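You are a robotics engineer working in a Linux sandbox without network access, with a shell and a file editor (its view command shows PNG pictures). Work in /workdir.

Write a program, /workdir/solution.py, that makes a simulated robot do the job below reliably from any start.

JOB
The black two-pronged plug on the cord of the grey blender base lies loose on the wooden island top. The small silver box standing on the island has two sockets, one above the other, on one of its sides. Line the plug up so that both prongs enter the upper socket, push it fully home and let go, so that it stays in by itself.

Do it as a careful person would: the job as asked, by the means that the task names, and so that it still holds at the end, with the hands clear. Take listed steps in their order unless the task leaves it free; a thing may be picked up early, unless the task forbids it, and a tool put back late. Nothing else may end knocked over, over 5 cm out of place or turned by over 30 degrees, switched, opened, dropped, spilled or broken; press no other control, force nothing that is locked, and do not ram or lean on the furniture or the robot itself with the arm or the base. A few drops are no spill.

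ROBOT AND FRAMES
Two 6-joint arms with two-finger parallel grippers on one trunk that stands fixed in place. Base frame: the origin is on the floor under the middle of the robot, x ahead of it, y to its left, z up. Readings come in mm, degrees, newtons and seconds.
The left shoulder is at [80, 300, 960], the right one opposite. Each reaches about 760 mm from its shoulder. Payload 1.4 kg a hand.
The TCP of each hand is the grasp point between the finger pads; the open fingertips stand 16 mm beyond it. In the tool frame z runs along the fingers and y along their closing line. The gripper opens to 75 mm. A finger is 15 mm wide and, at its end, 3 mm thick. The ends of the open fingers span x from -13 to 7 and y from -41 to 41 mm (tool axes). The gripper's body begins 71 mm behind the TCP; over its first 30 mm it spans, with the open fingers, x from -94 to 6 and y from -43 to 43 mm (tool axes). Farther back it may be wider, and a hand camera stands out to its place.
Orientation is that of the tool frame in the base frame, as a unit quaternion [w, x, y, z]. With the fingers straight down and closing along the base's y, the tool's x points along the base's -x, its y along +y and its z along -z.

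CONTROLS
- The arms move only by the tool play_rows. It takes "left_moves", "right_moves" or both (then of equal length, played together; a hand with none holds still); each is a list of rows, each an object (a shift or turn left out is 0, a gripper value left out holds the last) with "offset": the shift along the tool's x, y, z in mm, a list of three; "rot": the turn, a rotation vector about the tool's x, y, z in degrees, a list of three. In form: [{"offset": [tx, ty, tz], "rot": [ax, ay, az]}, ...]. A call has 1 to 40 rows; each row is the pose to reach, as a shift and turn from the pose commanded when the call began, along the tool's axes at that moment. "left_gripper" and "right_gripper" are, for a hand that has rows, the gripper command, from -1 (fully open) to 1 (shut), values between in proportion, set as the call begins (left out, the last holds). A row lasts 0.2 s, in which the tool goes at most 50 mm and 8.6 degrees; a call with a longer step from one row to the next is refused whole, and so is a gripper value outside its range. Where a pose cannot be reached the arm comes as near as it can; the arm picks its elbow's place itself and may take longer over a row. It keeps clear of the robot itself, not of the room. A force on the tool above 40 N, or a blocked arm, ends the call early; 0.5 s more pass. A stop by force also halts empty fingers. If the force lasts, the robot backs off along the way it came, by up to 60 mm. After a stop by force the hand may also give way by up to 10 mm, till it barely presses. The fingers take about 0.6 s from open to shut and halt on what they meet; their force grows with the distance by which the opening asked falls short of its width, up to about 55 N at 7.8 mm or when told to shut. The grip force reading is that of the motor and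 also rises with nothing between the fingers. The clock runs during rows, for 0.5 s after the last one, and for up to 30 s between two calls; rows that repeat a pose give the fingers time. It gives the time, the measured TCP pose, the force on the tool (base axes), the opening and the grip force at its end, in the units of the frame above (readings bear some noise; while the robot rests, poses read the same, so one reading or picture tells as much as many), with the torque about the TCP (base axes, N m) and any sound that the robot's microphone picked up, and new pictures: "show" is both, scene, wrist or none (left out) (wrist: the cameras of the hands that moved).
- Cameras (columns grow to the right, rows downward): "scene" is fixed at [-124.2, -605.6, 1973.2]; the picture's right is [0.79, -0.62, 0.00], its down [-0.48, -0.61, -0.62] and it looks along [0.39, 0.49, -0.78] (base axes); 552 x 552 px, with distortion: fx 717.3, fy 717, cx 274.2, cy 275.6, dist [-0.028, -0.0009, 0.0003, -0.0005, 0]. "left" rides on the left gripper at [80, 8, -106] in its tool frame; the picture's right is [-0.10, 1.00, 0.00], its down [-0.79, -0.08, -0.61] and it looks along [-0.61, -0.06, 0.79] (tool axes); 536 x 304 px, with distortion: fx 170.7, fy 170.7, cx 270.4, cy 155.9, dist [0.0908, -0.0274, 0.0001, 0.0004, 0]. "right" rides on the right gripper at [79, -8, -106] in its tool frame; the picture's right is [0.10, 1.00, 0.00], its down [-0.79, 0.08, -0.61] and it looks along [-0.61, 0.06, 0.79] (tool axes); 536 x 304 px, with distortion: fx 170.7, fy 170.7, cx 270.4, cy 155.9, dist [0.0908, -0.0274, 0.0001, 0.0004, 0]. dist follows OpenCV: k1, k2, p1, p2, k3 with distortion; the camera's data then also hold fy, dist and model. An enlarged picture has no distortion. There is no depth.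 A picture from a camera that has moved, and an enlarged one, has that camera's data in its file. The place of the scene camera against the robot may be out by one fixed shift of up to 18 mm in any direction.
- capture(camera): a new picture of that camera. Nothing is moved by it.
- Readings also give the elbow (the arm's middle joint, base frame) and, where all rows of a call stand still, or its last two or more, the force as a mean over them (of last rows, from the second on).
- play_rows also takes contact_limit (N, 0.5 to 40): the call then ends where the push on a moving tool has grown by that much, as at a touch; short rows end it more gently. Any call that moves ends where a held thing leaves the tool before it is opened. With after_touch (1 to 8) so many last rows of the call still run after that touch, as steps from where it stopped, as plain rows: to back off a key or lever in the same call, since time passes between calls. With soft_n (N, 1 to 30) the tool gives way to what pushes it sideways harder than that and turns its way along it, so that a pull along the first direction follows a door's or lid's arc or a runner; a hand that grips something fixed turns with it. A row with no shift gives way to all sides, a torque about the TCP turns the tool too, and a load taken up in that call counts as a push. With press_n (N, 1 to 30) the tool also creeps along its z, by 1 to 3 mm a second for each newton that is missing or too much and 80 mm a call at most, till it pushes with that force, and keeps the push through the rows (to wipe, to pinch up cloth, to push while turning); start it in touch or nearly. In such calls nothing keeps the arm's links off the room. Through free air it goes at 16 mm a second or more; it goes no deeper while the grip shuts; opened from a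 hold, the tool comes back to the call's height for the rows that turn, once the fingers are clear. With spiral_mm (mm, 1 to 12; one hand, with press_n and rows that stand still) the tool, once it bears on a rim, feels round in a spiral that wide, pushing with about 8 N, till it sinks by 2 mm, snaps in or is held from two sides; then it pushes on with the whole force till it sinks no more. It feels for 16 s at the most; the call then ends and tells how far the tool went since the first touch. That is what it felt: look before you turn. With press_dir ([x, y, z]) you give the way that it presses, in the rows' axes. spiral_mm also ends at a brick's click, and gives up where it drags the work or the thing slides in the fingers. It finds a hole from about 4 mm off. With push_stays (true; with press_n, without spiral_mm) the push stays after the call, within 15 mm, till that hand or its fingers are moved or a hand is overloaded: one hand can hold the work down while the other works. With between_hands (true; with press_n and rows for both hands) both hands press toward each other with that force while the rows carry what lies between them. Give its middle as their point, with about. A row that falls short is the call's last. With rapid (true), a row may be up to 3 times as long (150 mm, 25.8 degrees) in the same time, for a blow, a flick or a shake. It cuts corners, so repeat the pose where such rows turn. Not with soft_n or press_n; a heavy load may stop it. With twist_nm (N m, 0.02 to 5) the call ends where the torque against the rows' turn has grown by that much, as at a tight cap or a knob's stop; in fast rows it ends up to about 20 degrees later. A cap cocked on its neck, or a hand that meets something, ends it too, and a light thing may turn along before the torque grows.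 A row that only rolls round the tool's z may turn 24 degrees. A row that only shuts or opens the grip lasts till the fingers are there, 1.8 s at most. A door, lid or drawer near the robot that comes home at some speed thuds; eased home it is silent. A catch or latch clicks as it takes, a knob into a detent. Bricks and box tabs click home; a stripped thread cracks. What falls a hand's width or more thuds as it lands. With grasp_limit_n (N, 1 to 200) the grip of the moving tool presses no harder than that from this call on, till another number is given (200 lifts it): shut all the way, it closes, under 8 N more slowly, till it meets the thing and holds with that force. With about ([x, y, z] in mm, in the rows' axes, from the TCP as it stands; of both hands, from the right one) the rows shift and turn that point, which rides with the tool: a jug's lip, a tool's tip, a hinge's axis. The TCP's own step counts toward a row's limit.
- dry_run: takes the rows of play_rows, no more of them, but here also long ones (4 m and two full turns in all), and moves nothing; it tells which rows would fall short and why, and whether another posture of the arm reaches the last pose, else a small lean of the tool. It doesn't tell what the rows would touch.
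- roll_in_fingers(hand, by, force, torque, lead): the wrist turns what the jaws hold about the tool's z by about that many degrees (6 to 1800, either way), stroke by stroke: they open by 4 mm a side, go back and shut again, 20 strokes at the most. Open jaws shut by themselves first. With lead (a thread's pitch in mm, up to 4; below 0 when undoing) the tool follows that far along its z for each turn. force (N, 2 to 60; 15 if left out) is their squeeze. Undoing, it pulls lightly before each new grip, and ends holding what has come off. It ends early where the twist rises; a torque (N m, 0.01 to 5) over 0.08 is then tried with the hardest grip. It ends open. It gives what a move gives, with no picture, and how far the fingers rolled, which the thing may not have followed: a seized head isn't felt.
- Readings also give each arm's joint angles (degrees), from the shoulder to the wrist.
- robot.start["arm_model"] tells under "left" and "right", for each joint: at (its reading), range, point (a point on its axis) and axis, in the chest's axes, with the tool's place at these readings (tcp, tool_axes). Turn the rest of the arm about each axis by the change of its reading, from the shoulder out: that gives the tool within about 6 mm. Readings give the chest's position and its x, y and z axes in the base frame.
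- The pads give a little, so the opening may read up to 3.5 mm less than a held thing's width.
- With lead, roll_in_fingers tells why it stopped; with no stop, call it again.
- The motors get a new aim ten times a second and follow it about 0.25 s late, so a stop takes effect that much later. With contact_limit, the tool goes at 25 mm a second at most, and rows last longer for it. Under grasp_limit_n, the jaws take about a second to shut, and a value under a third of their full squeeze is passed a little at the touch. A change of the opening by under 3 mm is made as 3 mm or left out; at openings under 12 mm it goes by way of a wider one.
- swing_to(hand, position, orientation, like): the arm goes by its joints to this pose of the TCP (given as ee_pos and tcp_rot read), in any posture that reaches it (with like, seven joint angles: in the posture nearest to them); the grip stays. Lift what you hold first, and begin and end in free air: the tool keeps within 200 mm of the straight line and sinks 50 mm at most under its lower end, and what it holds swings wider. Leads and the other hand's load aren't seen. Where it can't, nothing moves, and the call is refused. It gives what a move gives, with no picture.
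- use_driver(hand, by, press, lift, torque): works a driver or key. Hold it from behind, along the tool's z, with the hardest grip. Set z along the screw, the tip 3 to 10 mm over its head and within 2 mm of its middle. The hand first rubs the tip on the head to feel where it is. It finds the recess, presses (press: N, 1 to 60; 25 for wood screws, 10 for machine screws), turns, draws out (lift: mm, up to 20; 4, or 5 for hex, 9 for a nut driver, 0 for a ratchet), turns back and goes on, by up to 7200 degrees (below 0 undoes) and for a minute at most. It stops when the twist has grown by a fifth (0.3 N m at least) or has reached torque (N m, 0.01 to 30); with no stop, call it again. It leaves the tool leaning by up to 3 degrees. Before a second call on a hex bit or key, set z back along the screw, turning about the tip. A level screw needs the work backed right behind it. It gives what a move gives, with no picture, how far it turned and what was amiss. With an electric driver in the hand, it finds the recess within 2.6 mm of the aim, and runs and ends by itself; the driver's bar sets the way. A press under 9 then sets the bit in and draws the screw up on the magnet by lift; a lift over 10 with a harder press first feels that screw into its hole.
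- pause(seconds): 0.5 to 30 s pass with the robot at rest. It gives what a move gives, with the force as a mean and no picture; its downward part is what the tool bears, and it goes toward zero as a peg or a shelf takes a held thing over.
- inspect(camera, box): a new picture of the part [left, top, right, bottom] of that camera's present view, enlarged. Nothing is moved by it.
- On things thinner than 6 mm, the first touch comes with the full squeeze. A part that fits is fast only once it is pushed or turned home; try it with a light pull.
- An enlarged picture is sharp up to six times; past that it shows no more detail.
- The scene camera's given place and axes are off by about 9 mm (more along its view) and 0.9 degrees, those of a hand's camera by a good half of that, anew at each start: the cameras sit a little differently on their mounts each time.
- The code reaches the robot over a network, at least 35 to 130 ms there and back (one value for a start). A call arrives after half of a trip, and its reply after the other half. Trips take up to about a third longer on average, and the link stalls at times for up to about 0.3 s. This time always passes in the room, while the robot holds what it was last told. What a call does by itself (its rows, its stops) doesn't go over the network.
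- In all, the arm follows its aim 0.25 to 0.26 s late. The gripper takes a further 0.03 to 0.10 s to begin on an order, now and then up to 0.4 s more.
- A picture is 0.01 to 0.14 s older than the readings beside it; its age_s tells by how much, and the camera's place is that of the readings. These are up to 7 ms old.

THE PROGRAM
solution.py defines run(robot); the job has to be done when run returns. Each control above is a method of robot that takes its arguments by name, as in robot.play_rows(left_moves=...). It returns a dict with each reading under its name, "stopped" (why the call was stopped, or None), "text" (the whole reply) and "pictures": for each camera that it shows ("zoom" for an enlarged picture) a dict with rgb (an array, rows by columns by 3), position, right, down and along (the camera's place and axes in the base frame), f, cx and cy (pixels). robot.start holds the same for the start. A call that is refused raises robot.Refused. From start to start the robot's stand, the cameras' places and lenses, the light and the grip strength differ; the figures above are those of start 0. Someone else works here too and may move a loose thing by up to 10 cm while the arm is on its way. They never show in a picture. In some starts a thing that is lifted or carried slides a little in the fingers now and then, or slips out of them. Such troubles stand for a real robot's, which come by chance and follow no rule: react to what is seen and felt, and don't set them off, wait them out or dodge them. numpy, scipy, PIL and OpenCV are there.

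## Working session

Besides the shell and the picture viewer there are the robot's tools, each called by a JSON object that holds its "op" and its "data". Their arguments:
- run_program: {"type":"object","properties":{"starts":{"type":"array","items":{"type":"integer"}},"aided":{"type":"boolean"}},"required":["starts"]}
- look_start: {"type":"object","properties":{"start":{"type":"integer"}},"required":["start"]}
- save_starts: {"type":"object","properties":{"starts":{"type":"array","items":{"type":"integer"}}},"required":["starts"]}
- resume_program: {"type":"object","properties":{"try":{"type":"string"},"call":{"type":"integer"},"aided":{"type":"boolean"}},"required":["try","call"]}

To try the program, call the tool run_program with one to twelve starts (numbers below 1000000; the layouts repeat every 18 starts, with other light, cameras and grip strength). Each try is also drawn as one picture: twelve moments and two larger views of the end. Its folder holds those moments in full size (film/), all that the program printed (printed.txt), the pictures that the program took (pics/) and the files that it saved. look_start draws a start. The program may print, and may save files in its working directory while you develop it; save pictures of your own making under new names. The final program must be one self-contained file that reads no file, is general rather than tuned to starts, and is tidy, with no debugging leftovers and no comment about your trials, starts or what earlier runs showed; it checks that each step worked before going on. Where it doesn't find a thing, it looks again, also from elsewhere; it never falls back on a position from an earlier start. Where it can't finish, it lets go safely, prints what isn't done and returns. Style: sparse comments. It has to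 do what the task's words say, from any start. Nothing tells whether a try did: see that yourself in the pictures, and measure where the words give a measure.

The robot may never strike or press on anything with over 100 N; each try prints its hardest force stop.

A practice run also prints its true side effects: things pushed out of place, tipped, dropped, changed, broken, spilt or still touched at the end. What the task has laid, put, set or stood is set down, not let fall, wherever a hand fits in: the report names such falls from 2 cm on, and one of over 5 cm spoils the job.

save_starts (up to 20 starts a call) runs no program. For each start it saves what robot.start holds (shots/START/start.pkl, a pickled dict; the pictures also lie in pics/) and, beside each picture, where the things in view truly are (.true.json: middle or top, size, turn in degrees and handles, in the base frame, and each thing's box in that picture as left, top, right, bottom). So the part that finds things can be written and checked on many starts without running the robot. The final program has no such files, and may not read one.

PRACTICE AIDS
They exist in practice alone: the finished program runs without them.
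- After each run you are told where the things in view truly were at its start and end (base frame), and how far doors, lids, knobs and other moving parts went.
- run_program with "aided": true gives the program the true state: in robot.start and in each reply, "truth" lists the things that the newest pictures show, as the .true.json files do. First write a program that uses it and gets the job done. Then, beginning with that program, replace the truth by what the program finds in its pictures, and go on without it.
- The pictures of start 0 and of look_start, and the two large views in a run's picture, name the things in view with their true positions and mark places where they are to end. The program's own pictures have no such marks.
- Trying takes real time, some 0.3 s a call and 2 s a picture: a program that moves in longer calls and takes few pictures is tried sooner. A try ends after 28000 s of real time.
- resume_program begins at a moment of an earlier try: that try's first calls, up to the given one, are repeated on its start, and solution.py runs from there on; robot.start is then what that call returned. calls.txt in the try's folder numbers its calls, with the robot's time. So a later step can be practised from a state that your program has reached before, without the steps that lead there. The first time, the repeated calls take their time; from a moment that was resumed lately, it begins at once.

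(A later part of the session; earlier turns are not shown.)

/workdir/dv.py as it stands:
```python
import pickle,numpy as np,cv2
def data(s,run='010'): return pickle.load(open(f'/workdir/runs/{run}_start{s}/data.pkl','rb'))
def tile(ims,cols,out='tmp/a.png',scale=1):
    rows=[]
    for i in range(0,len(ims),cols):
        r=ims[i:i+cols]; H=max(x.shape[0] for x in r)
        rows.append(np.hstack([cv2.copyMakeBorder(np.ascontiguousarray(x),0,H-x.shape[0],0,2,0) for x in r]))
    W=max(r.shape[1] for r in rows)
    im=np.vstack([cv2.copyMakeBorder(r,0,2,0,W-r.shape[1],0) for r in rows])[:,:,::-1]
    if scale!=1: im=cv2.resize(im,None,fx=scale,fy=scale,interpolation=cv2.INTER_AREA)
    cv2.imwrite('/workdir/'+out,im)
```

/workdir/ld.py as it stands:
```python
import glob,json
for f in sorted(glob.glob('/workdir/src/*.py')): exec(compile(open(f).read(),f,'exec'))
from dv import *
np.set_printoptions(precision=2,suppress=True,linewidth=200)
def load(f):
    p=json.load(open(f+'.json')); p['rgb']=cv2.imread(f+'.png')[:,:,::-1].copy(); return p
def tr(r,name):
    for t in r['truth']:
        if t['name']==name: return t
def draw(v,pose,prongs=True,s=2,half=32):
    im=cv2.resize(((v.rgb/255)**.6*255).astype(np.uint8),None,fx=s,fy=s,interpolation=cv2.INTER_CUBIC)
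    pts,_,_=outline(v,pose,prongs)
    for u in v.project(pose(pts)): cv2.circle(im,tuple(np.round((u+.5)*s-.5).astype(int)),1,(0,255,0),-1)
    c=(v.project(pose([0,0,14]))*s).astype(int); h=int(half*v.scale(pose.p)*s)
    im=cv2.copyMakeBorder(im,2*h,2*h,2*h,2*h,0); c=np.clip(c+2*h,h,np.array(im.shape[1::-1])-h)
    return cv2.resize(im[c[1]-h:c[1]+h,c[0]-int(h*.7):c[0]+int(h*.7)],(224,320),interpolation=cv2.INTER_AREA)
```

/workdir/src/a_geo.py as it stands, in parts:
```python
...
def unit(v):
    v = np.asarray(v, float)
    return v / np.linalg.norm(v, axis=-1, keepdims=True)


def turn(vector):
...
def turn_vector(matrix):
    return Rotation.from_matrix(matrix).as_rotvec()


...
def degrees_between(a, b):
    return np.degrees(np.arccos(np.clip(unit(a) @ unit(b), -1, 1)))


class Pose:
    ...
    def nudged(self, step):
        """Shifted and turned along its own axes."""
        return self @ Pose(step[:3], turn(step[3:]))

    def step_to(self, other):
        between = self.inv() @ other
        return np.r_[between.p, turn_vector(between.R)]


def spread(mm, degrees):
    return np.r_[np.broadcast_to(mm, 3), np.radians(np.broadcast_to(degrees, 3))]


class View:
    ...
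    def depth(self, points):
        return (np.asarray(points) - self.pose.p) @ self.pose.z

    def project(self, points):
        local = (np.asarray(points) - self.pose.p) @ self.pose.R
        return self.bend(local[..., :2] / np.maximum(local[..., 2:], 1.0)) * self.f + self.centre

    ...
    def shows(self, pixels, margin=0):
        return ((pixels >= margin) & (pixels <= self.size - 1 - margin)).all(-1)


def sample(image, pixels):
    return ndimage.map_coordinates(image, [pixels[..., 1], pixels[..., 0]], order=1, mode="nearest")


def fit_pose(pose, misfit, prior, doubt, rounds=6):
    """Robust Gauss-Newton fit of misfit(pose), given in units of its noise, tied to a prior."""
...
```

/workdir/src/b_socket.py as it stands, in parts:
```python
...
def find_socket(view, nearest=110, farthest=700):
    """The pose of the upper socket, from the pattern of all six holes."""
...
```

View /workdir/tmp/a.png

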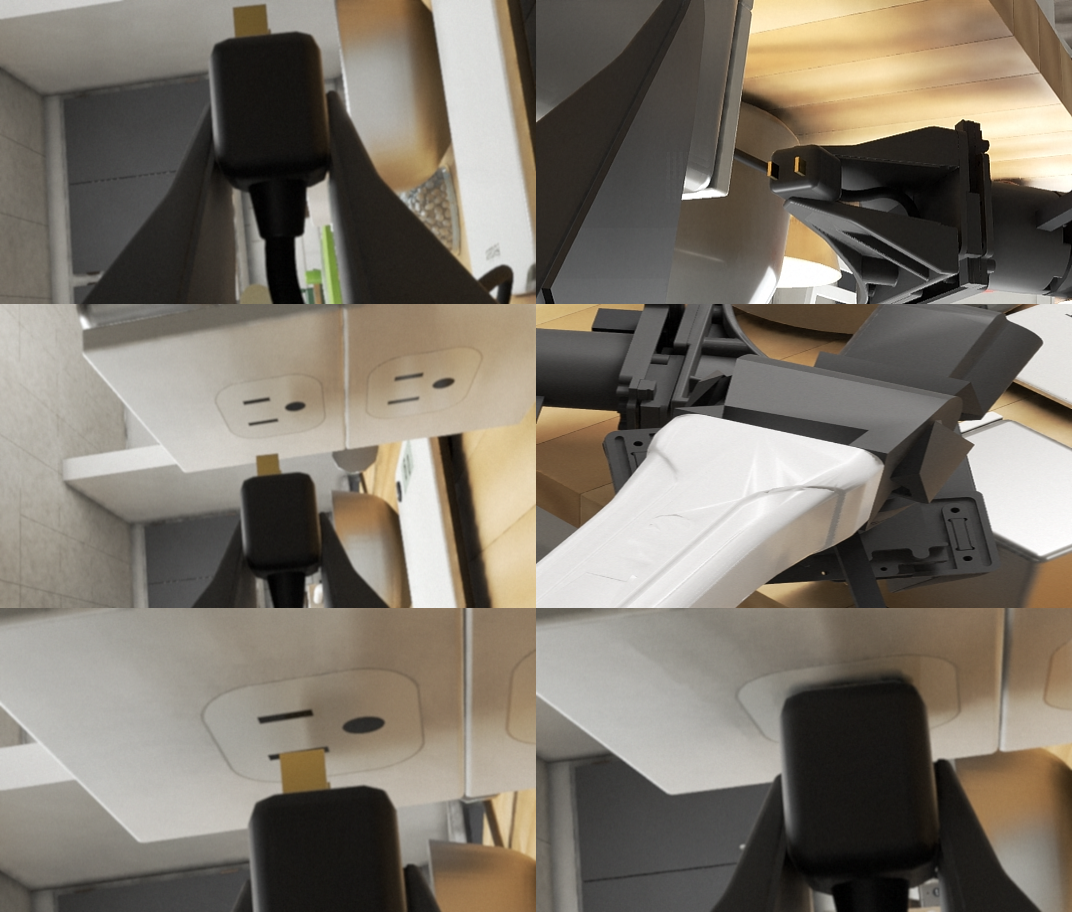

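```bash
cd /workdir; cat > t9.py <<'E'
from ld import *
ims=[]
for s in range(18):
    st=pickle.load(open(f'shots/{s}/start.pkl','rb')); p=st['pictures']['left']
    ims.append(cv2.resize(p['rgb'][110:190,200:350],None,fx=2,fy=2,interpolation=cv2.INTER_CUBIC))
tile(ims,4)
D=data(0)
np.set_printoptions(precision=6)
for k in (D['a']['pictures']['left'],D['a_f'],D['a_s']): print({a:b for a,b in k.items() if a!='rgb'})
E
python3 t9.py
```

```text
{'position': array([ 260.4,  230.4, 1065. ]), 'right': array([0.4944, 0.8683, 0.0394]), 'down': array([ 0.3032, -0.2147,  0.9284]), 'along': array([ 0.8146, -0.447 , -0.3694]), 'f': 170.7, 'cx': 270.4, 'cy': 155.9, 'fy': 170.7, 'dist': array([ 0.0908, -0.0274,  0.0001,  0.0004,  0.    ]), 'model': 'radial', 'age_s': 0.053}
{'position': array([ 260.4,  230.4, 1065. ]), 'right': array([0.4944, 0.8683, 0.0394]), 'down': array([ 0.3032, -0.2147,  0.9284]), 'along': array([ 0.8146, -0.447 , -0.3694]), 'f': 692.0, 'cx': 273.5, 'cy': 208.7, 'age_s': 0.039}
{'position': array([ 260.4,  230.4, 1065. ]), 'right': array([0.4944, 0.8683, 0.0394]), 'down': array([ 0.3032, -0.2147,  0.9284]), 'along': array([ 0.8146, -0.447 , -0.3694]), 'f': 621.1, 'cx': 529.2, 'cy': 75.9, 'age_s': 0.046}
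```

View /workdir/tmp/a.png

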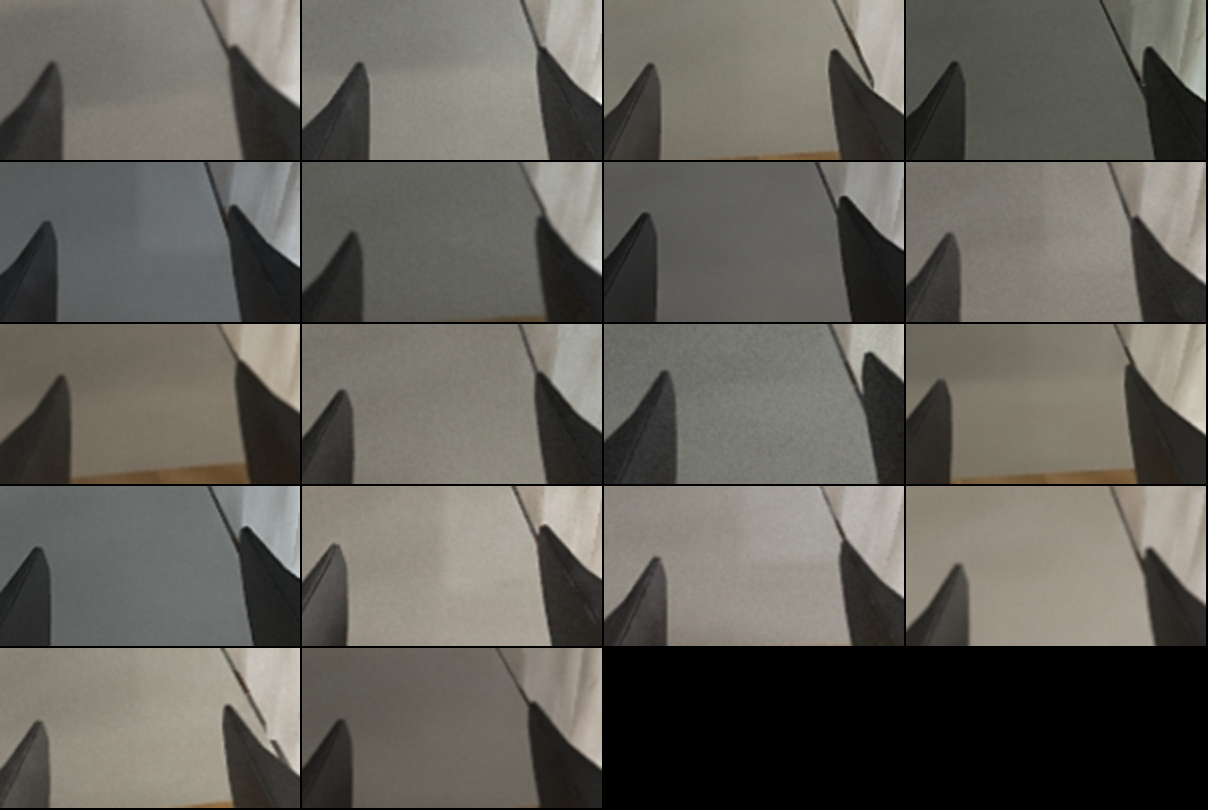

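```bash
cd /workdir; cat > t9.py <<'E'
from ld import *
def tool(r,h='left'):
    q=r[h+'_tcp_rot']; return Pose(r[h+'_ee_pos'],Rotation.from_quat([*q[1:],q[0]]).as_matrix())
ims=[]
for s in (0,2,3,4,7,10):
    D=data(s); v=View(D['a_f']); T=tool(D['a'])
    im=((v.rgb/255)**.6*255).astype(np.uint8)
    for sg in(-1,1):
        for p in ([7,37.5,16],[0,37.5,16],[-13,37.5,0],[7,37.5,0],[7,41,0]):
            u=v.project(T(np.array(p)*[1,sg,1])); cv2.circle(im,tuple(np.round(u).astype(int)),2,(0,255,0),-1)
    ims.append(im)
tile(ims,2)
E
python3 t9.py
```

```text
(no output)
```

View /workdir/tmp/a.png

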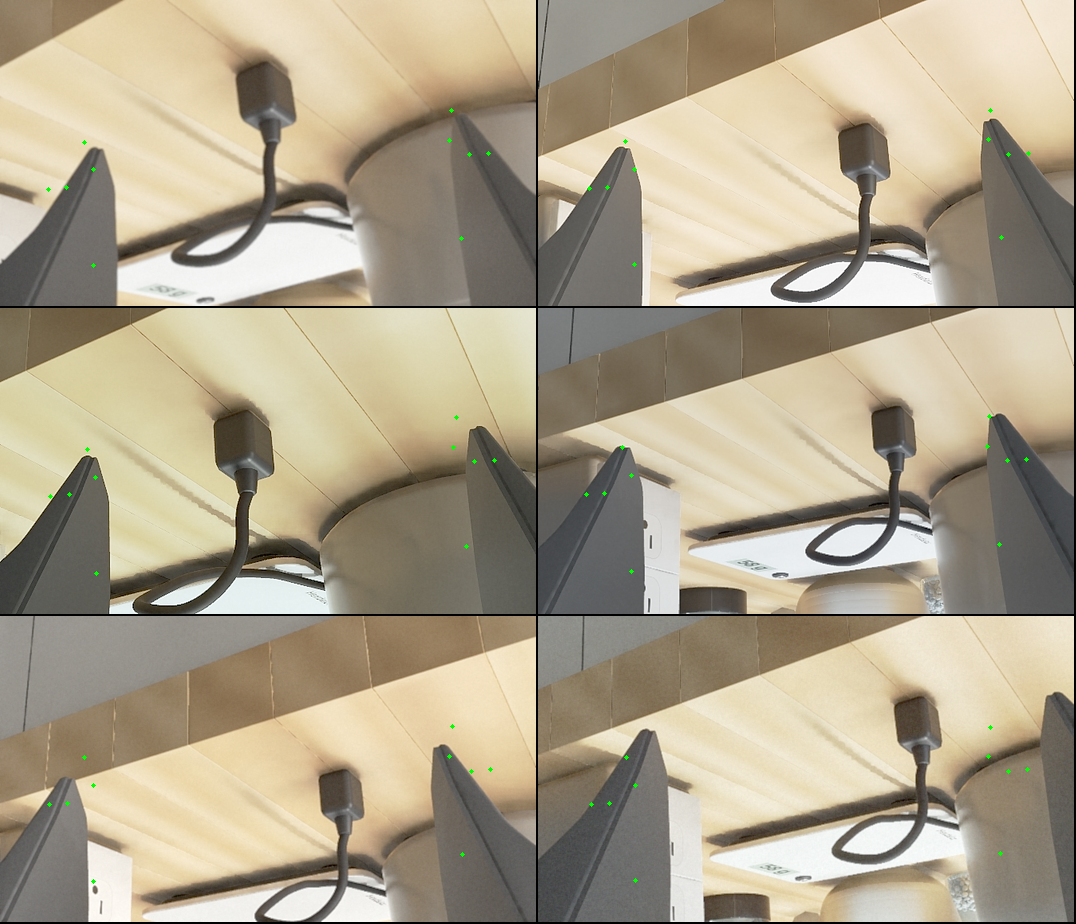

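```bash
cd /workdir; rm src/d_fingers.py; cp src/c_plug.py tmp/c_plug_old.py; rm src/c_plug.py; cat > src/c_shape.py <<'E'
# ---------------------------------------------------------------- dark things, by their outline

def block(low, high, bevel=0.0):
    low, high = np.array(low, float) + bevel, np.array(high, float) - bevel
    corners = np.array(list(np.ndindex(2, 2, 2)))
    ways = unit(corners[1:]) if bevel else np.zeros((1, 3))
    return np.concatenate([low + c * (high - low) + bevel * ways * (2 * c - 1) for c in corners])


def cone(z0, r0, z1, r1):
    around = np.arange(16) * np.pi / 8
    return np.array([[r * np.cos(a), r * np.sin(a), z] for z, r in ((z0, r0), (z1, r1)) for a in around])


def find_edges(view, pixels, normals, brass, reach):
    """Along each normal, the distance to the step from dark to light, and its contrast."""
    steps = np.arange(-int(reach) - 3, int(reach) + 4)
    across = normals[:, ::-1] * [1, -1]
    at = (pixels[:, None, None] + normals[:, None, None] * steps[:, None, None]
          + across[:, None, None] * np.arange(-1, 2)[:, None])
    profile = np.where(brass[:, None], sample(view.rgb[..., 2], at).mean(2), sample(view.grey, at).mean(2))
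    profile = ndimage.gaussian_filter1d(profile, 0.7, axis=1)
    slope = np.gradient(profile, axis=1)
    level = np.log(profile + 20)
    contrast = np.roll(level, -2, 1) - np.roll(level, 2, 1)
    peak = (slope >= np.roll(slope, 1, 1)) & (slope > np.roll(slope, -1, 1)) & (np.abs(steps) <= reach)
    best = (contrast * peak * np.exp(-0.7 * (steps / reach) ** 2)).argmax(1).clip(1, len(steps) - 2)
    rows = np.arange(len(pixels))
    before, here, after = (slope[rows, best + k] for k in (-1, 0, 1))
    fraction = np.clip(0.5 * (before - after) / np.minimum(before - 2 * here + after, -1e-6), -1, 1)
    return steps[best] + fraction, (contrast * peak)[rows, best]


class Shape:
    """Convex parts, dark or brass. Covers, and clutter in the base frame, hide stretches of their outline."""

    def __init__(self, dark, brass=(), covers=(), clutter=()):
        self.dark, self.brass, self.covers, self.clutter = dark, brass, covers, clutter

    def outline(self, view, pose):
        """Points of the outline, their outward normals in the picture and whether they are of brass."""
        scale = view.scale(pose.p)
        hulls = []
        for part in [*self.dark, *self.brass, *self.covers, *map(pose.inv(), self.clutter)]:
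            pixels = view.project(pose(part))
            order = cv2.convexHull(pixels.astype(np.float32), returnPoints=False).ravel()
            side = np.roll(pixels[order], -1, 0) - pixels[order]
            length = np.linalg.norm(side, axis=1) + 1e-9
            hulls.append((part[order], pixels[order], length, side[:, ::-1] * [1, -1] / length[:, None]))
        found = []
        for index, (corners, _, length, normals) in enumerate(hulls[:len(self.dark) + len(self.brass)]):
            ends = np.r_[0, np.cumsum(length)]
            at = np.arange(0.3 * scale, ends[-1], 0.7 * scale)
            side = np.searchsorted(ends, at) - 1
            along = (at - ends[side]) / length[side]
            points = corners[side] + along[:, None] * (np.roll(corners, -1, 0) - corners)[side]
            pixels = view.project(pose(points))
            keep = view.shows(pixels, 4)
            for other, (_, starts, _, outward) in enumerate(hulls):
                if other != index:
                    keep &= (pixels @ outward.T - (starts * outward).sum(1)).max(1) > 0.6 * scale
            found.append((points[keep], normals[side][keep], np.full(keep.sum(), index >= len(self.dark))))
        return [np.concatenate(column) for column in zip(*found)]

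    def search(self, view, pose, radius):
        """The best match to be had by sliding the shape across the view, and its score."""
        scale = view.scale(pose.p)
        points, normals, brass = self.outline(view, pose)
        points, normals = points[~brass][::2], normals[~brass][::2]
        if len(points) < 15:
            return 0.0, pose
        level = np.log(cv2.GaussianBlur(view.grey, (0, 0), 0.5 * scale) + 20)
        steps = np.arange(-radius, radius + 0.1, 0.8) * scale
        shifts = np.stack(np.meshgrid(steps, steps), -1).reshape(-1, 1, 2)
        pixels = view.project(pose(points)) + shifts
        inside, outside = (sample(level, pixels + side * scale * normals) for side in (-1.2, 1.2))
        score = np.clip(outside - inside, -0.2, 0.6).mean(1)
        ray = view.ray(view.project(pose.p) + shifts[score.argmax(), 0])
        return score.max(), Pose(view.pose.p + ray * view.depth(pose.p) / (ray @ view.pose.z), pose.R)

    def fit(self, view, pose, prior, doubt, reaches=(3, 2, 1.3, 0.8, 0.6)):
        """The pose by the outline, and the share of that outline that the picture bears out."""
        for reach in reaches:
            if not 70 < view.depth(pose.p) < 1500:
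                return pose, 0.0
            scale = view.scale(pose.p)
            points, normals, brass = self.outline(view, pose)
            if len(points) < 40:
                return pose, 0.0
            pixels = view.project(pose(points))
            offset, contrast = find_edges(view, pixels, normals, brass, max(2.0, reach * scale))
            good = contrast > 0.15
            if good.sum() < 25:
                return pose, 0.0
            edges = pixels + normals * offset[:, None]
            noise = (0.4 + 0.2 * reach * scale) / np.sqrt(np.clip(contrast[good] / 0.5, 0, 1))

            def misfit(p):
                return ((view.project(p(points)) - edges) * normals).sum(1)

            pose = fit_pose(pose, lambda p: misfit(p)[good] / noise, prior, doubt, 2)
        return pose, float(np.mean(good * np.exp(-(misfit(pose) / (0.7 + 0.1 * scale)) ** 2)))


E
cat > t8.py <<'E'
from ld import *
from scipy.optimize import least_squares
def tool(r,h='left'):
    q=r[h+'_tcp_rot']; return Pose(r[h+'_ee_pos'],Rotation.from_quat([*q[1:],q[0]]).as_matrix())
def fing(a,side):
    a0,a1,t0,b0,b1,t1=a
    return np.array([[x,side*(37.5+y),z] for z,xs,t in((16,(a0,a1),t0),(-8,(b0,b1),t1)) for x in xs for y in(0,t)],float)
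def shape(a):
    return Shape([fing(a,s) for s in(-1,1)],covers=[block((-30,s*45-15,-20),(-15,s*45+15,-8)) for s in (-1,1)]+[block((0,s*45-9,-12),(3,s*45+9,-9)) for s in (-1,1)])
V=[(View(data(s)['a_f']),tool(data(s)['a'])) for s in range(12)]
def pic(a,P):
    ims=[]
    for (v,T),p in zip(V,P):
        im=((v.rgb/255)**.6*255).astype(np.uint8)
        for u in v.project(p(shape(a).outline(v,p)[0])): cv2.circle(im,tuple(np.round(u).astype(int)),0,(0,255,0),-1)
        ims.append(im[90:])
    tile(ims[:8],2)
a=np.array([-4,5,2.5,-18,6,6.])
for it in range(5):
    S=shape(a); P=[];E=[]
    for v,T in V:
        sc,p=S.search(v,T,16); p,q=S.fit(v,p,T,spread(6,.7)); P.append(p)
        pts,n,br=S.outline(v,p); px=v.project(p(pts)); off,c=find_edges(v,px,n,br,6); g=c>.2
        E.append(((px+n*off[:,None])[g]))
        if it==4: print(round(sc,2),round(q,2),T.step_to(p)*[1,1,1,57.3,57.3,57.3])
    def res(x):
        r=[]
        for i,((v,T),p,e) in enumerate(zip(V,P,E)):
            p=p.nudged(np.r_[x[6+3*i:9+3*i],0,0,0]); ds=[]
            for s in(-1,1):
                px=v.project(p(fing(x[:6],s))); o=cv2.convexHull(px.astype(np.float32),returnPoints=False).ravel(); h=px[o]; sd=np.roll(h,-1,0)-h; n=unit(sd[:,::-1]*[1,-1])
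                ds.append((e@n.T-(h*n).sum(1)).max(1))
            r.append(np.min(ds,0)); r.append(T.step_to(p)[:3]/4)
        r.append((x[:6]-[-4,5,2.5,-18,6,6.])/3)
        return np.concatenate(r)
    x=least_squares(res,np.r_[a,np.zeros(36)],loss='soft_l1',max_nfev=15).x; a=x[:6]; print(a)
pic(a,P); print(np.mean([T.step_to(p) for (v,T),p in zip(V,P)],0))
E
python3 t8.py
```

```text
[ -4.78   6.18   2.82 -25.31   6.13   6.98]
[ -4.8    6.26   2.89 -25.83   5.6    7.6 ]
[ -4.7    6.41   2.87 -25.83   5.09   8.17]
[ -4.62   6.48   2.86 -25.78   4.63   8.63]
0.33 0.74 [-4.11  1.61  4.98 -0.16 -0.01 -0.26]
0.28 0.76 [-4.69  2.21  5.07 -1.06  0.26 -0.53]
0.4 0.78 [-3.   -0.77  2.84 -0.11 -0.12  0.5 ]
0.38 0.78 [-0.19  1.76 -2.37 -1.   -0.1   0.08]
0.35 0.67 [-0.8   0.3   2.46 -0.7   0.32 -0.38]
0.39 0.77 [-3.53  1.79 -1.24 -0.26 -0.22 -0.17]
0.32 0.75 [ 5.56 -0.16 -1.74 -0.89 -0.01 -0.33]
0.38 0.77 [-3.77 -3.76 -0.19 -0.55  0.07 -0.56]
0.33 0.81 [-2.5   4.52 10.14 -0.02 -0.6   0.23]
0.26 0.75 [ 2.97 -0.83 -6.99 -0.99  0.02 -0.7 ]
0.23 0.5 [ 7.65  7.8  -1.4  -0.24  0.04 -0.33]
0.38 0.77 [ 2.06 -6.38  1.62 -0.57 -0.15  0.11]
[ -4.57   6.55   2.85 -25.76   4.29   8.97]
[-0.36  0.67  1.1  -0.01 -0.   -0.  ]
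```

View /workdir/tmp/a.png

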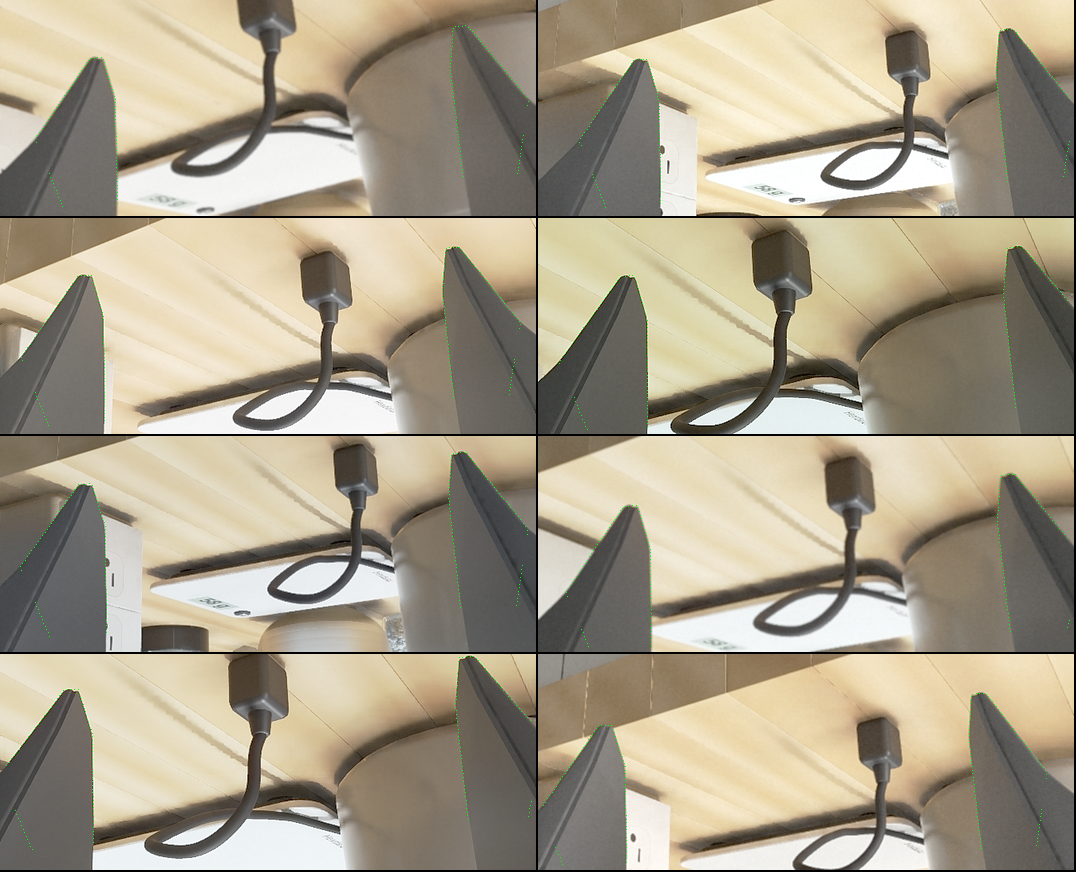

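```bash
cd /workdir; cat > src/d_plug.py <<'E'
# ---------------------------------------------------------------- the fingers and the plug
# The plug's frame: origin in the middle of its face, z toward the cord, x from prong to prong.

def fingers(opening):
    sections = (16, (-4.6, 6.5), 2.9), (-8, (-25.8, 5.0), 8.3)
    return [np.array([[x, side * (opening / 2 + y), z] for z, xs, thick in sections for x in xs for y in (0, thick)])
            for side in (-1, 1)]


OPEN_FINGERS = Shape(fingers(75), covers=[block((-29, y, -20), (5, y + 17, -8)) for y in (-57, 40)])
BODY = block((-12, -10, 0), (12, 10, 26), 3.0)
RELIEF = cone(26, 5.5, 36, 4.0)
CORD_STUB = cone(35, 4.0, 44, 4.0)
PRONGS = [block((x - 0.75, -3.2, -8), (x + 0.75, 3.2, 0)) for x in (-6.5, 6.5)]
MIDDLE = np.array([0, 0, 13.0])


def plug_shape(prongs=False, clutter=()):
    return Shape([BODY, RELIEF], PRONGS if prongs else [], [CORD_STUB], clutter)


def dark_lumps(view, table):
    """Places on the table that may be the plug, the likeliest first."""
    xs, ys = (view.pose.p[i] + np.arange(-600, 600, 4.0) for i in (0, 1))
    points = np.stack([*np.meshgrid(xs, ys), np.full((len(ys), len(xs)), table + MIDDLE[2])], -1)
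    valid = view.shows(view.project(points), 10) & (view.depth(points) > 90)
    ray = unit(points[valid] - view.pose.p)
    side = unit(np.cross(ray, Z))
    up = np.cross(side, ray)

    def ring(radius, count):
        angles = np.arange(count) * 2 * np.pi / count
        offsets = [radius * (np.cos(a) * side + np.sin(a) * up) for a in angles]
        return np.log([sample(view.grey, view.project(points[valid] + offset)) + 20 for offset in offsets])

    score = np.zeros(valid.shape)
    score[valid] = np.sort(ring(24, 10), 0)[2] - ring(6, 6).max(0)
    peaks = (score == ndimage.maximum_filter(score, 15)) & (score > 0.25)
    return points[peaks][np.argsort(-score[peaks])]


def recognise_plug(view, point):
    """The plug standing near a point, turned any way: its pose and the fit's quality."""
    shape = plug_shape()
    _, start = shape.search(view, Pose(point - MIDDLE), 12)
    fits = []
    for yaw in np.radians(np.arange(-90, 90, 22.5)):
        guess = Pose(start.p, turn(yaw * Z))
        fits.append(shape.fit(view, guess, guess, spread((30, 30, 8), (4, 4, 12))))
    return fits


def cord_span(view, plug):
    """How far the cord strays to either side, along the plug's y, as it arches over."""
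    grey = cv2.GaussianBlur(view.grey, (0, 0), view.scale(plug.p))
    sides = np.radians(np.linspace(-30, 30, 9))
    at, heading, trail = np.array([0.0, 0.0, 34.0]), 0.0, [0.0]
    darkest = 1.4 * sample(grey, view.project(plug([at])))[0] + 20
    for _ in range(35):
        ways = np.column_stack([0 * sides, np.sin(heading + sides), np.cos(heading + sides)])
        ahead = sample(grey, view.project(plug(at + ways * np.array([3, 6])[:, None, None]))).mean(0)
        best = (ahead + 8 * np.abs(sides)).argmin()
        if ahead[best] > darkest:
            break
        at, heading = at + 3 * ways[best], heading + sides[best]
        trail.append(at[1])
    return min(trail), max(trail)


E
python3 - <<'E'
import re
s=open('/workdir/ld.py').read()
s=s.replace("pts,_,_=outline(v,pose,prongs)","pts,_,_=(shape or plug_shape(prongs)).outline(v,pose)").replace("def draw(v,pose,prongs=True,s=2,half=32)","def draw(v,pose,prongs=True,s=2,half=32,shape=None)")
s+='''def tool(r,h='left'):
    q=r[h+'_tcp_rot']; return Pose(r[h+'_ee_pos'],Rotation.from_quat([*q[1:],q[0]]).as_matrix())
'''
open('/workdir/ld.py','w').write(s)
E
cat > t9.py <<'E'
from ld import *
import time
ims=[]
for s in range(12):
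    D=data(s)
    for k in 'ab':
        v=View(D[k]['pictures']['left']); t0=time.time()
        so=find_socket(View(D[k+'_s'])); table=so.p[2]-89
        L=dark_lumps(v,table); t1=time.time()
        z=View(D[k+'_p']); F=recognise_plug(z,L[0]); t2=time.time()
        p,q=max(F,key=lambda f:f[1])
        print(s,k,round(table),len(L),L[0],'|',p.p,np.degrees(turn_vector(p.R)).round(0),round(q,2),'|',' '.join(f'{np.degrees(turn_vector(p.R)[2]):.0f}:{q:.2f}' for p,q in F),np.round(cord_span(View(D['a_f']) if k=='a' else v,p)),round(t1-t0,1),round(t2-t1,1))
        ims.append(draw(z,p,False))
tile(ims,8,scale=.7)
E
python3 t9.py
```

```text
Traceback (most recent call last):
  File "/workdir/t9.py", line 8, in <module>
    so=find_socket(View(D[k+'_s'])); table=so.p[2]-89
                                           ^^^^
AttributeError: 'NoneType' object has no attribute 'p'
```

View /workdir/tmp/a.png

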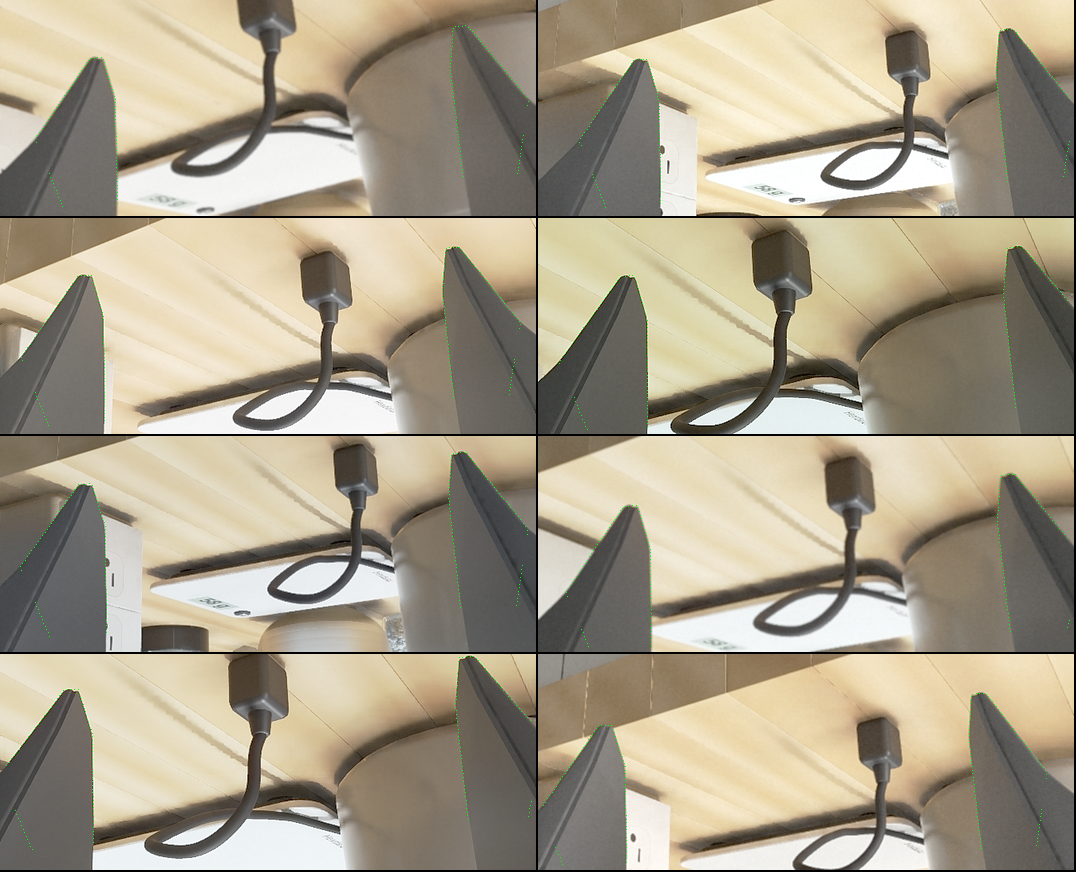

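```bash
cd /workdir; sed -i "s/D\[k+'_s'\]/D['b_s']/" t9.py; python3 t9.py
```

```text
0 a 896 12 [476.4  106.4  908.85] | [487.33 103.16 894.09] [  0.  12. -10.] 0.63 | -108:0.60 -49:0.50 -45:0.46 -10:0.63 -10:0.63 -10:0.63 60:0.51 70:0.61 [-67.   0.] 0.1 0.1
0 b 896 12 [ 833.1  -229.    908.85] | [ 833.1  -229.    895.85] [  0.   0. -90.] 0.0 | -90:0.00 -68:0.00 -45:0.00 -22:0.00 0:0.00 22:0.00 45:0.00 68:0.00 [ 0. 52.] 0.1 0.0
1 a 888 11 [591.6  107.9  900.62] | [620.97 101.03 876.11] [ 1. -1.  2.] 0.86 | -105:0.64 -92:0.50 -35:0.55 -30:0.47 -8:0.68 2:0.86 70:0.63 70:0.63 [-59.   0.] 0.1 0.1
1 b 888 8 [605.4  106.7  900.62] | [610.04 107.79 889.43] [ 2. -2.  1.] 0.75 | -87:0.50 -78:0.25 -48:0.18 1:0.75 1:0.73 1:0.74 58:0.15 77:0.19 [-56.   0.] 0.1 0.1
2 a 911 10 [532.4  105.9  923.87] | [571.04  93.38 899.12] [-2. -3.  3.] 0.88 | -106:0.61 -88:0.54 -42:0.52 -7:0.67 -7:0.68 3:0.88 63:0.54 71:0.63 [-59.   0.] 0.1 0.1
2 b 911 9 [530.7   94.1  923.87] | [561.18  95.32 902.91] [-2. -7.  2.] 0.72 | -93:0.41 -80:0.24 -69:0.14 -2:0.48 2:0.71 2:0.72 50:0.16 74:0.19 [-56.   0.] 0.1 0.1
3 a 908 11 [481.6   93.   921.27] | [484.99  96.02 913.22] [  1.   6. -12.] 0.68 | -103:0.52 -89:0.48 -49:0.49 -12:0.67 -12:0.68 12:0.34 56:0.48 67:0.59 [-48.   0.] 0.1 0.1
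3 b 908 10 [470.6   90.1  921.27] | [498.47  91.8  898.  ] [-2. -3. -1.] 0.72 | -109:0.19 -76:0.17 -54:0.11 -1:0.61 -1:0.72 -1:0.64 68:0.21 74:0.20 [-56.   0.] 0.1 0.1
4 a 881 7 [570.4  109.5  894.44] | [581.15 110.02 881.98] [  5.   9. -10.] 0.71 | -108:0.54 -102:0.45 -34:0.55 -10:0.71 -10:0.71 -10:0.70 69:0.63 69:0.63 [-92.   0.] 0.1 0.1
4 b 881 9 [596.8  107.8  894.44] | [603.78 107.63 885.12] [ 2.  4. -1.] 0.93 | -92:0.48 -88:0.46 -44:0.00 -1:0.93 -1:0.93 -1:0.93 28:0.23 86:0.44 [-58.   0.] 0.1 0.1
5 a 901 11 [535.5  103.   914.12] | [566.12  90.3  893.43] [-1. -2. -1.] 0.83 | -110:0.58 -44:0.54 -42:0.52 -11:0.65 -11:0.65 -1:0.83 66:0.61 67:0.62 [-58.   0.] 0.1 0.1
5 b 901 8 [538.7   99.7  914.12] | [558.86 101.09 897.48] [-0. -6. -1.] 0.7 | -89:0.29 -95:0.18 -39:0.22 -1:0.69 -1:0.70 4:0.39 57:0.18 66:0.18 [-50.   0.] 0.1 0.1
6 a 903 12 [481.8  100.7  915.54] | [507.99  91.56 894.46] [-0.  0.  2.] 0.75 | -103:0.58 -53:0.49 -45:0.38 -10:0.68 -10:0.68 2:0.75 55:0.52 69:0.62 [-65.   0.] 0.1 0.1
6 b 903 9 [472.7   92.9  915.54] | [498.46  95.24 897.66] [-1. -3.  0.] 0.75 | -89:0.43 -82:0.22 -69:0.14 0:0.75 0:0.75 -1:0.38 68:0.15 69:0.22 [-57.   0.] 0.1 0.1
7 a 905 7 [580.6   98.6  917.62] | [617.91  86.61 897.21] [-1. -2.  1.] 0.87 | -106:0.67 -91:0.50 -37:0.60 -8:0.71 1:0.87 1:0.87 69:0.62 74:0.67 [-91.   0.] 0.1 0.1
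7 b 905 9 [588.3   93.5  917.62] | [608.19  94.23 900.64] [-0. -5.  0.] 0.76 | -88:0.38 -73:0.17 -49:0.16 0:0.74 0:0.76 0:0.76 50:0.14 72:0.17 [-56.   0.] 0.1 0.1
8 a 906 9 [545.4   97.1  918.77] | [548.46  98.36 909.16] [  1.   6. -10.] 0.67 | -111:0.60 -90:0.49 -42:0.50 -10:0.67 -10:0.67 16:0.31 67:0.59 68:0.60 [-50.   0.] 0.1 0.1
8 b 906 8 [531.4   95.3  918.77] | [564.99  95.61 896.21] [-2. -9.  0.] 0.69 | -88:0.22 -72:0.14 -54:0.11 1:0.52 0:0.69 1:0.68 59:0.19 69:0.16 [-53.   0.] 0.1 0.1
9 a 919 9 [492.8   97.9  932.19] | [495.74 102.85 923.35] [ 5.  3. -9.] 0.67 | -101:0.56 -57:0.51 -53:0.52 -9:0.66 -9:0.67 20:0.46 53:0.51 69:0.58 [-29.   0.] 0.1 0.1
9 b 919 10 [480.    89.   932.19] | [503.08  89.97 917.8 ] [ -0. -10.   0.] 0.67 | -97:0.14 -76:0.19 -43:0.18 0:0.66 0:0.67 0:0.67 65:0.21 70:0.19 [-55.   0.] 0.1 0.1
10 a 885 9 [558.6 129.9 898.4] | [599.93 119.63 867.13] [1. 4. 0.] 0.95 | -103:0.79 -41:0.61 -31:0.66 -15:0.67 0:0.95 1:0.95 76:0.79 73:0.78 [-56.   0.] 0.1 0.1
10 b 885 6 [581.7 118.  898.4] | [595.16 118.85 882.49] [2. 4. 1.] 0.68 | -94:0.57 -76:0.00 -45:0.00 1:0.68 1:0.68 1:0.68 45:0.00 87:0.41 [-57.   0.] 0.1 0.1
11 a 890 10 [536.3   84.4  902.71] | [556.6   79.04 885.07] [-0. -2. -2.] 0.88 | -109:0.54 -47:0.56 -46:0.52 -13:0.66 -2:0.88 -2:0.87 61:0.55 69:0.60 [-59.   0.] 0.1 0.1
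11 b 890 9 [536.6   92.6  902.71] | [553.19  92.79 890.22] [ 1. -3. -3.] 0.78 | -93:0.54 -72:0.00 -15:0.16 -3:0.78 -3:0.78 -3:0.77 55:0.00 85:0.43 [-55.   0.] 0.1 0.1
```

View /workdir/tmp/a.png

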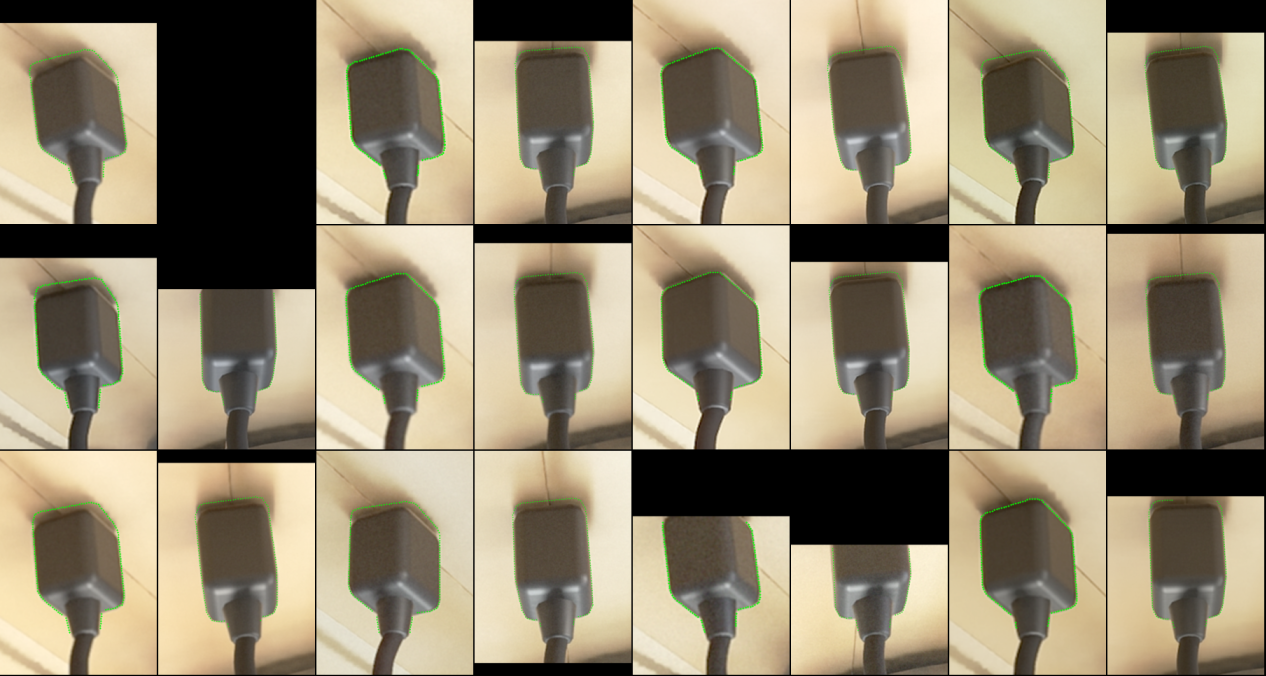

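```bash
cd /workdir; python3 - <<'E'
s=open('/workdir/src/c_shape.py').read()
s=s.replace('''def find_edges(view, pixels, normals, brass, reach):
    """Along each normal, the distance to the step from dark to light, and its contrast."""''','''def find_edges(view, pixels, normals, reach, brass, shaded):
    """Along each normal, the distance to the step from dark to light, and its contrast.
    Where a shadow adjoins, the first step counts, else the strongest."""''')
s=s.replace('''    best = (contrast * peak * np.exp(-0.7 * (steps / reach) ** 2)).argmax(1).clip(1, len(steps) - 2)
''','''    first = (peak & (contrast > FAINT)).argmax(1)
    strongest = (contrast * peak * np.exp(-0.7 * (steps / reach) ** 2)).argmax(1)
    best = np.where(shaded, first, strongest).clip(1, len(steps) - 2)
''')
s=s.replace('''def block(''','''FAINT = 0.15


def block(''',1)
s=s.replace('''    def __init__(self, dark, brass=(), covers=(), clutter=()):
        self.dark, self.brass, self.covers, self.clutter = dark, brass, covers, clutter
''','''    def __init__(self, dark, brass=(), covers=(), clutter=(), shaded_below=-np.inf):
        self.dark, self.brass, self.covers, self.clutter = dark, brass, covers, clutter
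        self.shaded_below = shaded_below
''')
s=s.replace('''find_edges(view, pixels, normals, brass, max(2.0, reach * scale))
            good = contrast > 0.15''','''find_edges(view, pixels, normals, max(2.0, reach * scale),
                                          brass, points[:, 2] < self.shaded_below)
            good = contrast > FAINT''')
open('/workdir/src/c_shape.py','w').write(s)
s=open('/workdir/src/d_plug.py').read()
s=s.replace("[CORD_STUB], clutter)","[CORD_STUB], clutter, 2.5)")
open('/workdir/src/d_plug.py','w').write(s)
E
cat > t9.py <<'E'
from ld import *
import time
ims=[]
for s in range(12):
    D=data(s); so=find_socket(View(D['b_s'])); table=so.p[2]-89
    for k in 'abc':
        v=View(D[k]['pictures']['left']); t0=time.time()
        L=dark_lumps(v,table); t1=time.time(); T=np.array(tr(D[k],'blender plug')['centre'])-[0,0,5]
        i=np.argmin([degrees_between(l-v.pose.p,T-v.pose.p) for l in L])
        z=View(D[k+'_p']); F=recognise_plug(z,L[i]); t2=time.time()
        p,q=max(F,key=lambda f:f[1])
        dist=np.linalg.norm(p(MIDDLE)-z.pose.p)-np.linalg.norm(T-z.pose.p)
        print(s,k,i,len(L),'|',p.p,round(dist,1),np.degrees(turn_vector(p.R)).round(0),round(q,2),'| other',max([f[1] for f in F if abs(f[0].x[0])<.9]+[0]).__round__(2),np.round(cord_span(View(D['a_f']) if k=='a' else v,p)))
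        ims.append(draw(z,p,False))
tile(ims[:24],8,scale=.7)
E
python3 t9.py
```

```text
0 a 0 12 | [511.06  90.03 881.1 ] 21.9 [-4.  2.  3.] 0.84 | other 0.61 [-60.   0.]
0 b 1 12 | [503.49 101.73 874.1 ] 16.9 [-3.  4.  2.] 0.54 | other 0.51 [-55.   0.]
0 c 1 6 | [492.53 105.31 885.03] -1.5 [ 1. -2.  5.] 0.44 | other 0.41 [-48.   2.]
1 a 0 11 | [620.91 101.05 876.13] 27.3 [ 1. -0.  2.] 0.86 | other 0.64 [-59.   0.]
1 b 0 8 | [610.89 107.63 889.07] 16.2 [ 1.  6. -0.] 0.75 | other 0.51 [-59.   0.]
1 c 0 15 | [616.31 108.71 890.  ] 20.5 [ 1.  5. -1.] 0.72 | other 0.56 [-57.   0.]
2 a 0 10 | [571.04  93.38 899.12] 19.5 [-2. -3.  3.] 0.88 | other 0.61 [-59.   0.]
2 b 0 9 | [561.31  95.36 902.86] 7.3 [-2. -7.  2.] 0.71 | other 0.43 [-56.   0.]
2 c 0 13 | [523.18  97.31 916.45] -29.5 [-3.  5.  1.] 0.37 | other 0.36 [-50.   0.]
3 a 0 11 | [507.21  82.8  902.59] 11.2 [-3. -2. -1.] 0.87 | other 0.6 [-60.   0.]
3 b 0 10 | [498.71  91.82 897.91] -0.9 [-2. -3. -1.] 0.74 | other 0.25 [-56.   0.]
3 c 0 15 | [454.09  90.96 907.45] -45.9 [-4.  1. 15.] 0.29 | other 0.16 [-45.   2.]
4 a 0 7 | [610.32  98.57 868.71] 22.7 [ 2.  1. -0.] 0.85 | other 0.63 [-91.   0.]
4 b 0 9 | [603.78 107.63 885.12] 11.6 [ 2.  4. -1.] 0.93 | other 0.48 [-58.   0.]
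4 c 1 13 | [621.85 112.03 878.11] 30.9 [ 3.  8. 15.] 0.59 | other 0.4 [-52.   0.]
5 a 0 11 | [566.9   89.91 893.08] 20.1 [-2. -2. -0.] 0.83 | other 0.61 [-58.   0.]
5 b 0 8 | [558.88 101.08 897.48] 8.0 [-0. -6. -1.] 0.71 | other 0.34 [-50.   0.]
5 c 0 11 | [561.75 104.09 901.19] 8.3 [  1. -14.  -0.] 0.54 | other 0.3 [-54.   0.]
6 a 0 12 | [507.26  92.02 895.42] 10.7 [-1. -2.  1.] 0.93 | other 0.6 [-67.   0.]
6 b 0 9 | [498.38  95.24 897.69] -1.1 [-1. -4.  0.] 0.74 | other 0.46 [-57.   0.]
6 c 3 17 | [500.34  97.89 897.41] 0.1 [-1. -4.  1.] 0.72 | other 0.5 [-56.   0.]
7 a 0 7 | [618.18  86.49 897.1 ] 20.7 [-1. -2.  1.] 0.87 | other 0.67 [-91.   0.]
7 b 0 9 | [607.9   94.25 900.8 ] 7.3 [-0.  4.  0.] 0.82 | other 0.41 [-59.   0.]
7 c 1 7 | [612.29  97.47 901.2 ] 11.2 [-1. -0. -1.] 0.77 | other 0.69 [-57.   0.]
8 a 0 9 | [576.36  85.39 897.87] 27.2 [-3. -4.  1.] 0.88 | other 0.67 [-59.   0.]
8 b 0 8 | [565.04  95.63 896.19] 13.4 [-2. -9.  1.] 0.69 | other 0.22 [-53.   0.]
8 c 0 14 | [521.85  99.59 911.71] -29.2 [-2.  5. -0.] 0.31 | other 0.26 [-23.   0.]
9 a 0 9 | [515.09  91.92 915.17] 7.2 [ 0. -6.  1.] 0.92 | other 0.61 [-38.   0.]
9 b 0 10 | [504.38  90.07 917.34] -3.7 [ 0. -1.  2.] 0.81 | other 0.43 [-59.   0.]
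9 c 1 6 | [499.58  91.97 916.52] -5.7 [-0. -2.  1.] 0.69 | other 0.59 [-58.   0.]
10 a 4 9 | [676.02  78.03 887.22] 77.8 [-2. -0. 60.] 0.3 | other 0.3 [0. 0.]
10 b 0 6 | [595.16 118.85 882.49] 6.3 [2. 4. 1.] 0.68 | other 0.57 [-57.   0.]
10 c 0 11 | [617.64 122.73 872.54] 29.7 [ 5.  1. 94.] 0.59 | other 0.59 [-52.   0.]
11 a 0 10 | [556.64  79.02 885.05] 19.8 [-0. -2. -2.] 0.88 | other 0.65 [-59.   0.]
11 b 0 9 | [552.77  92.89 890.41] 8.3 [ 1.  7. -3.] 0.8 | other 0.54 [-58.   0.]
11 c 0 9 | [591.37 101.   875.3 ] 47.4 [  4.   4. -78.] 0.51 | other 0.51 [ 0. 52.]
```

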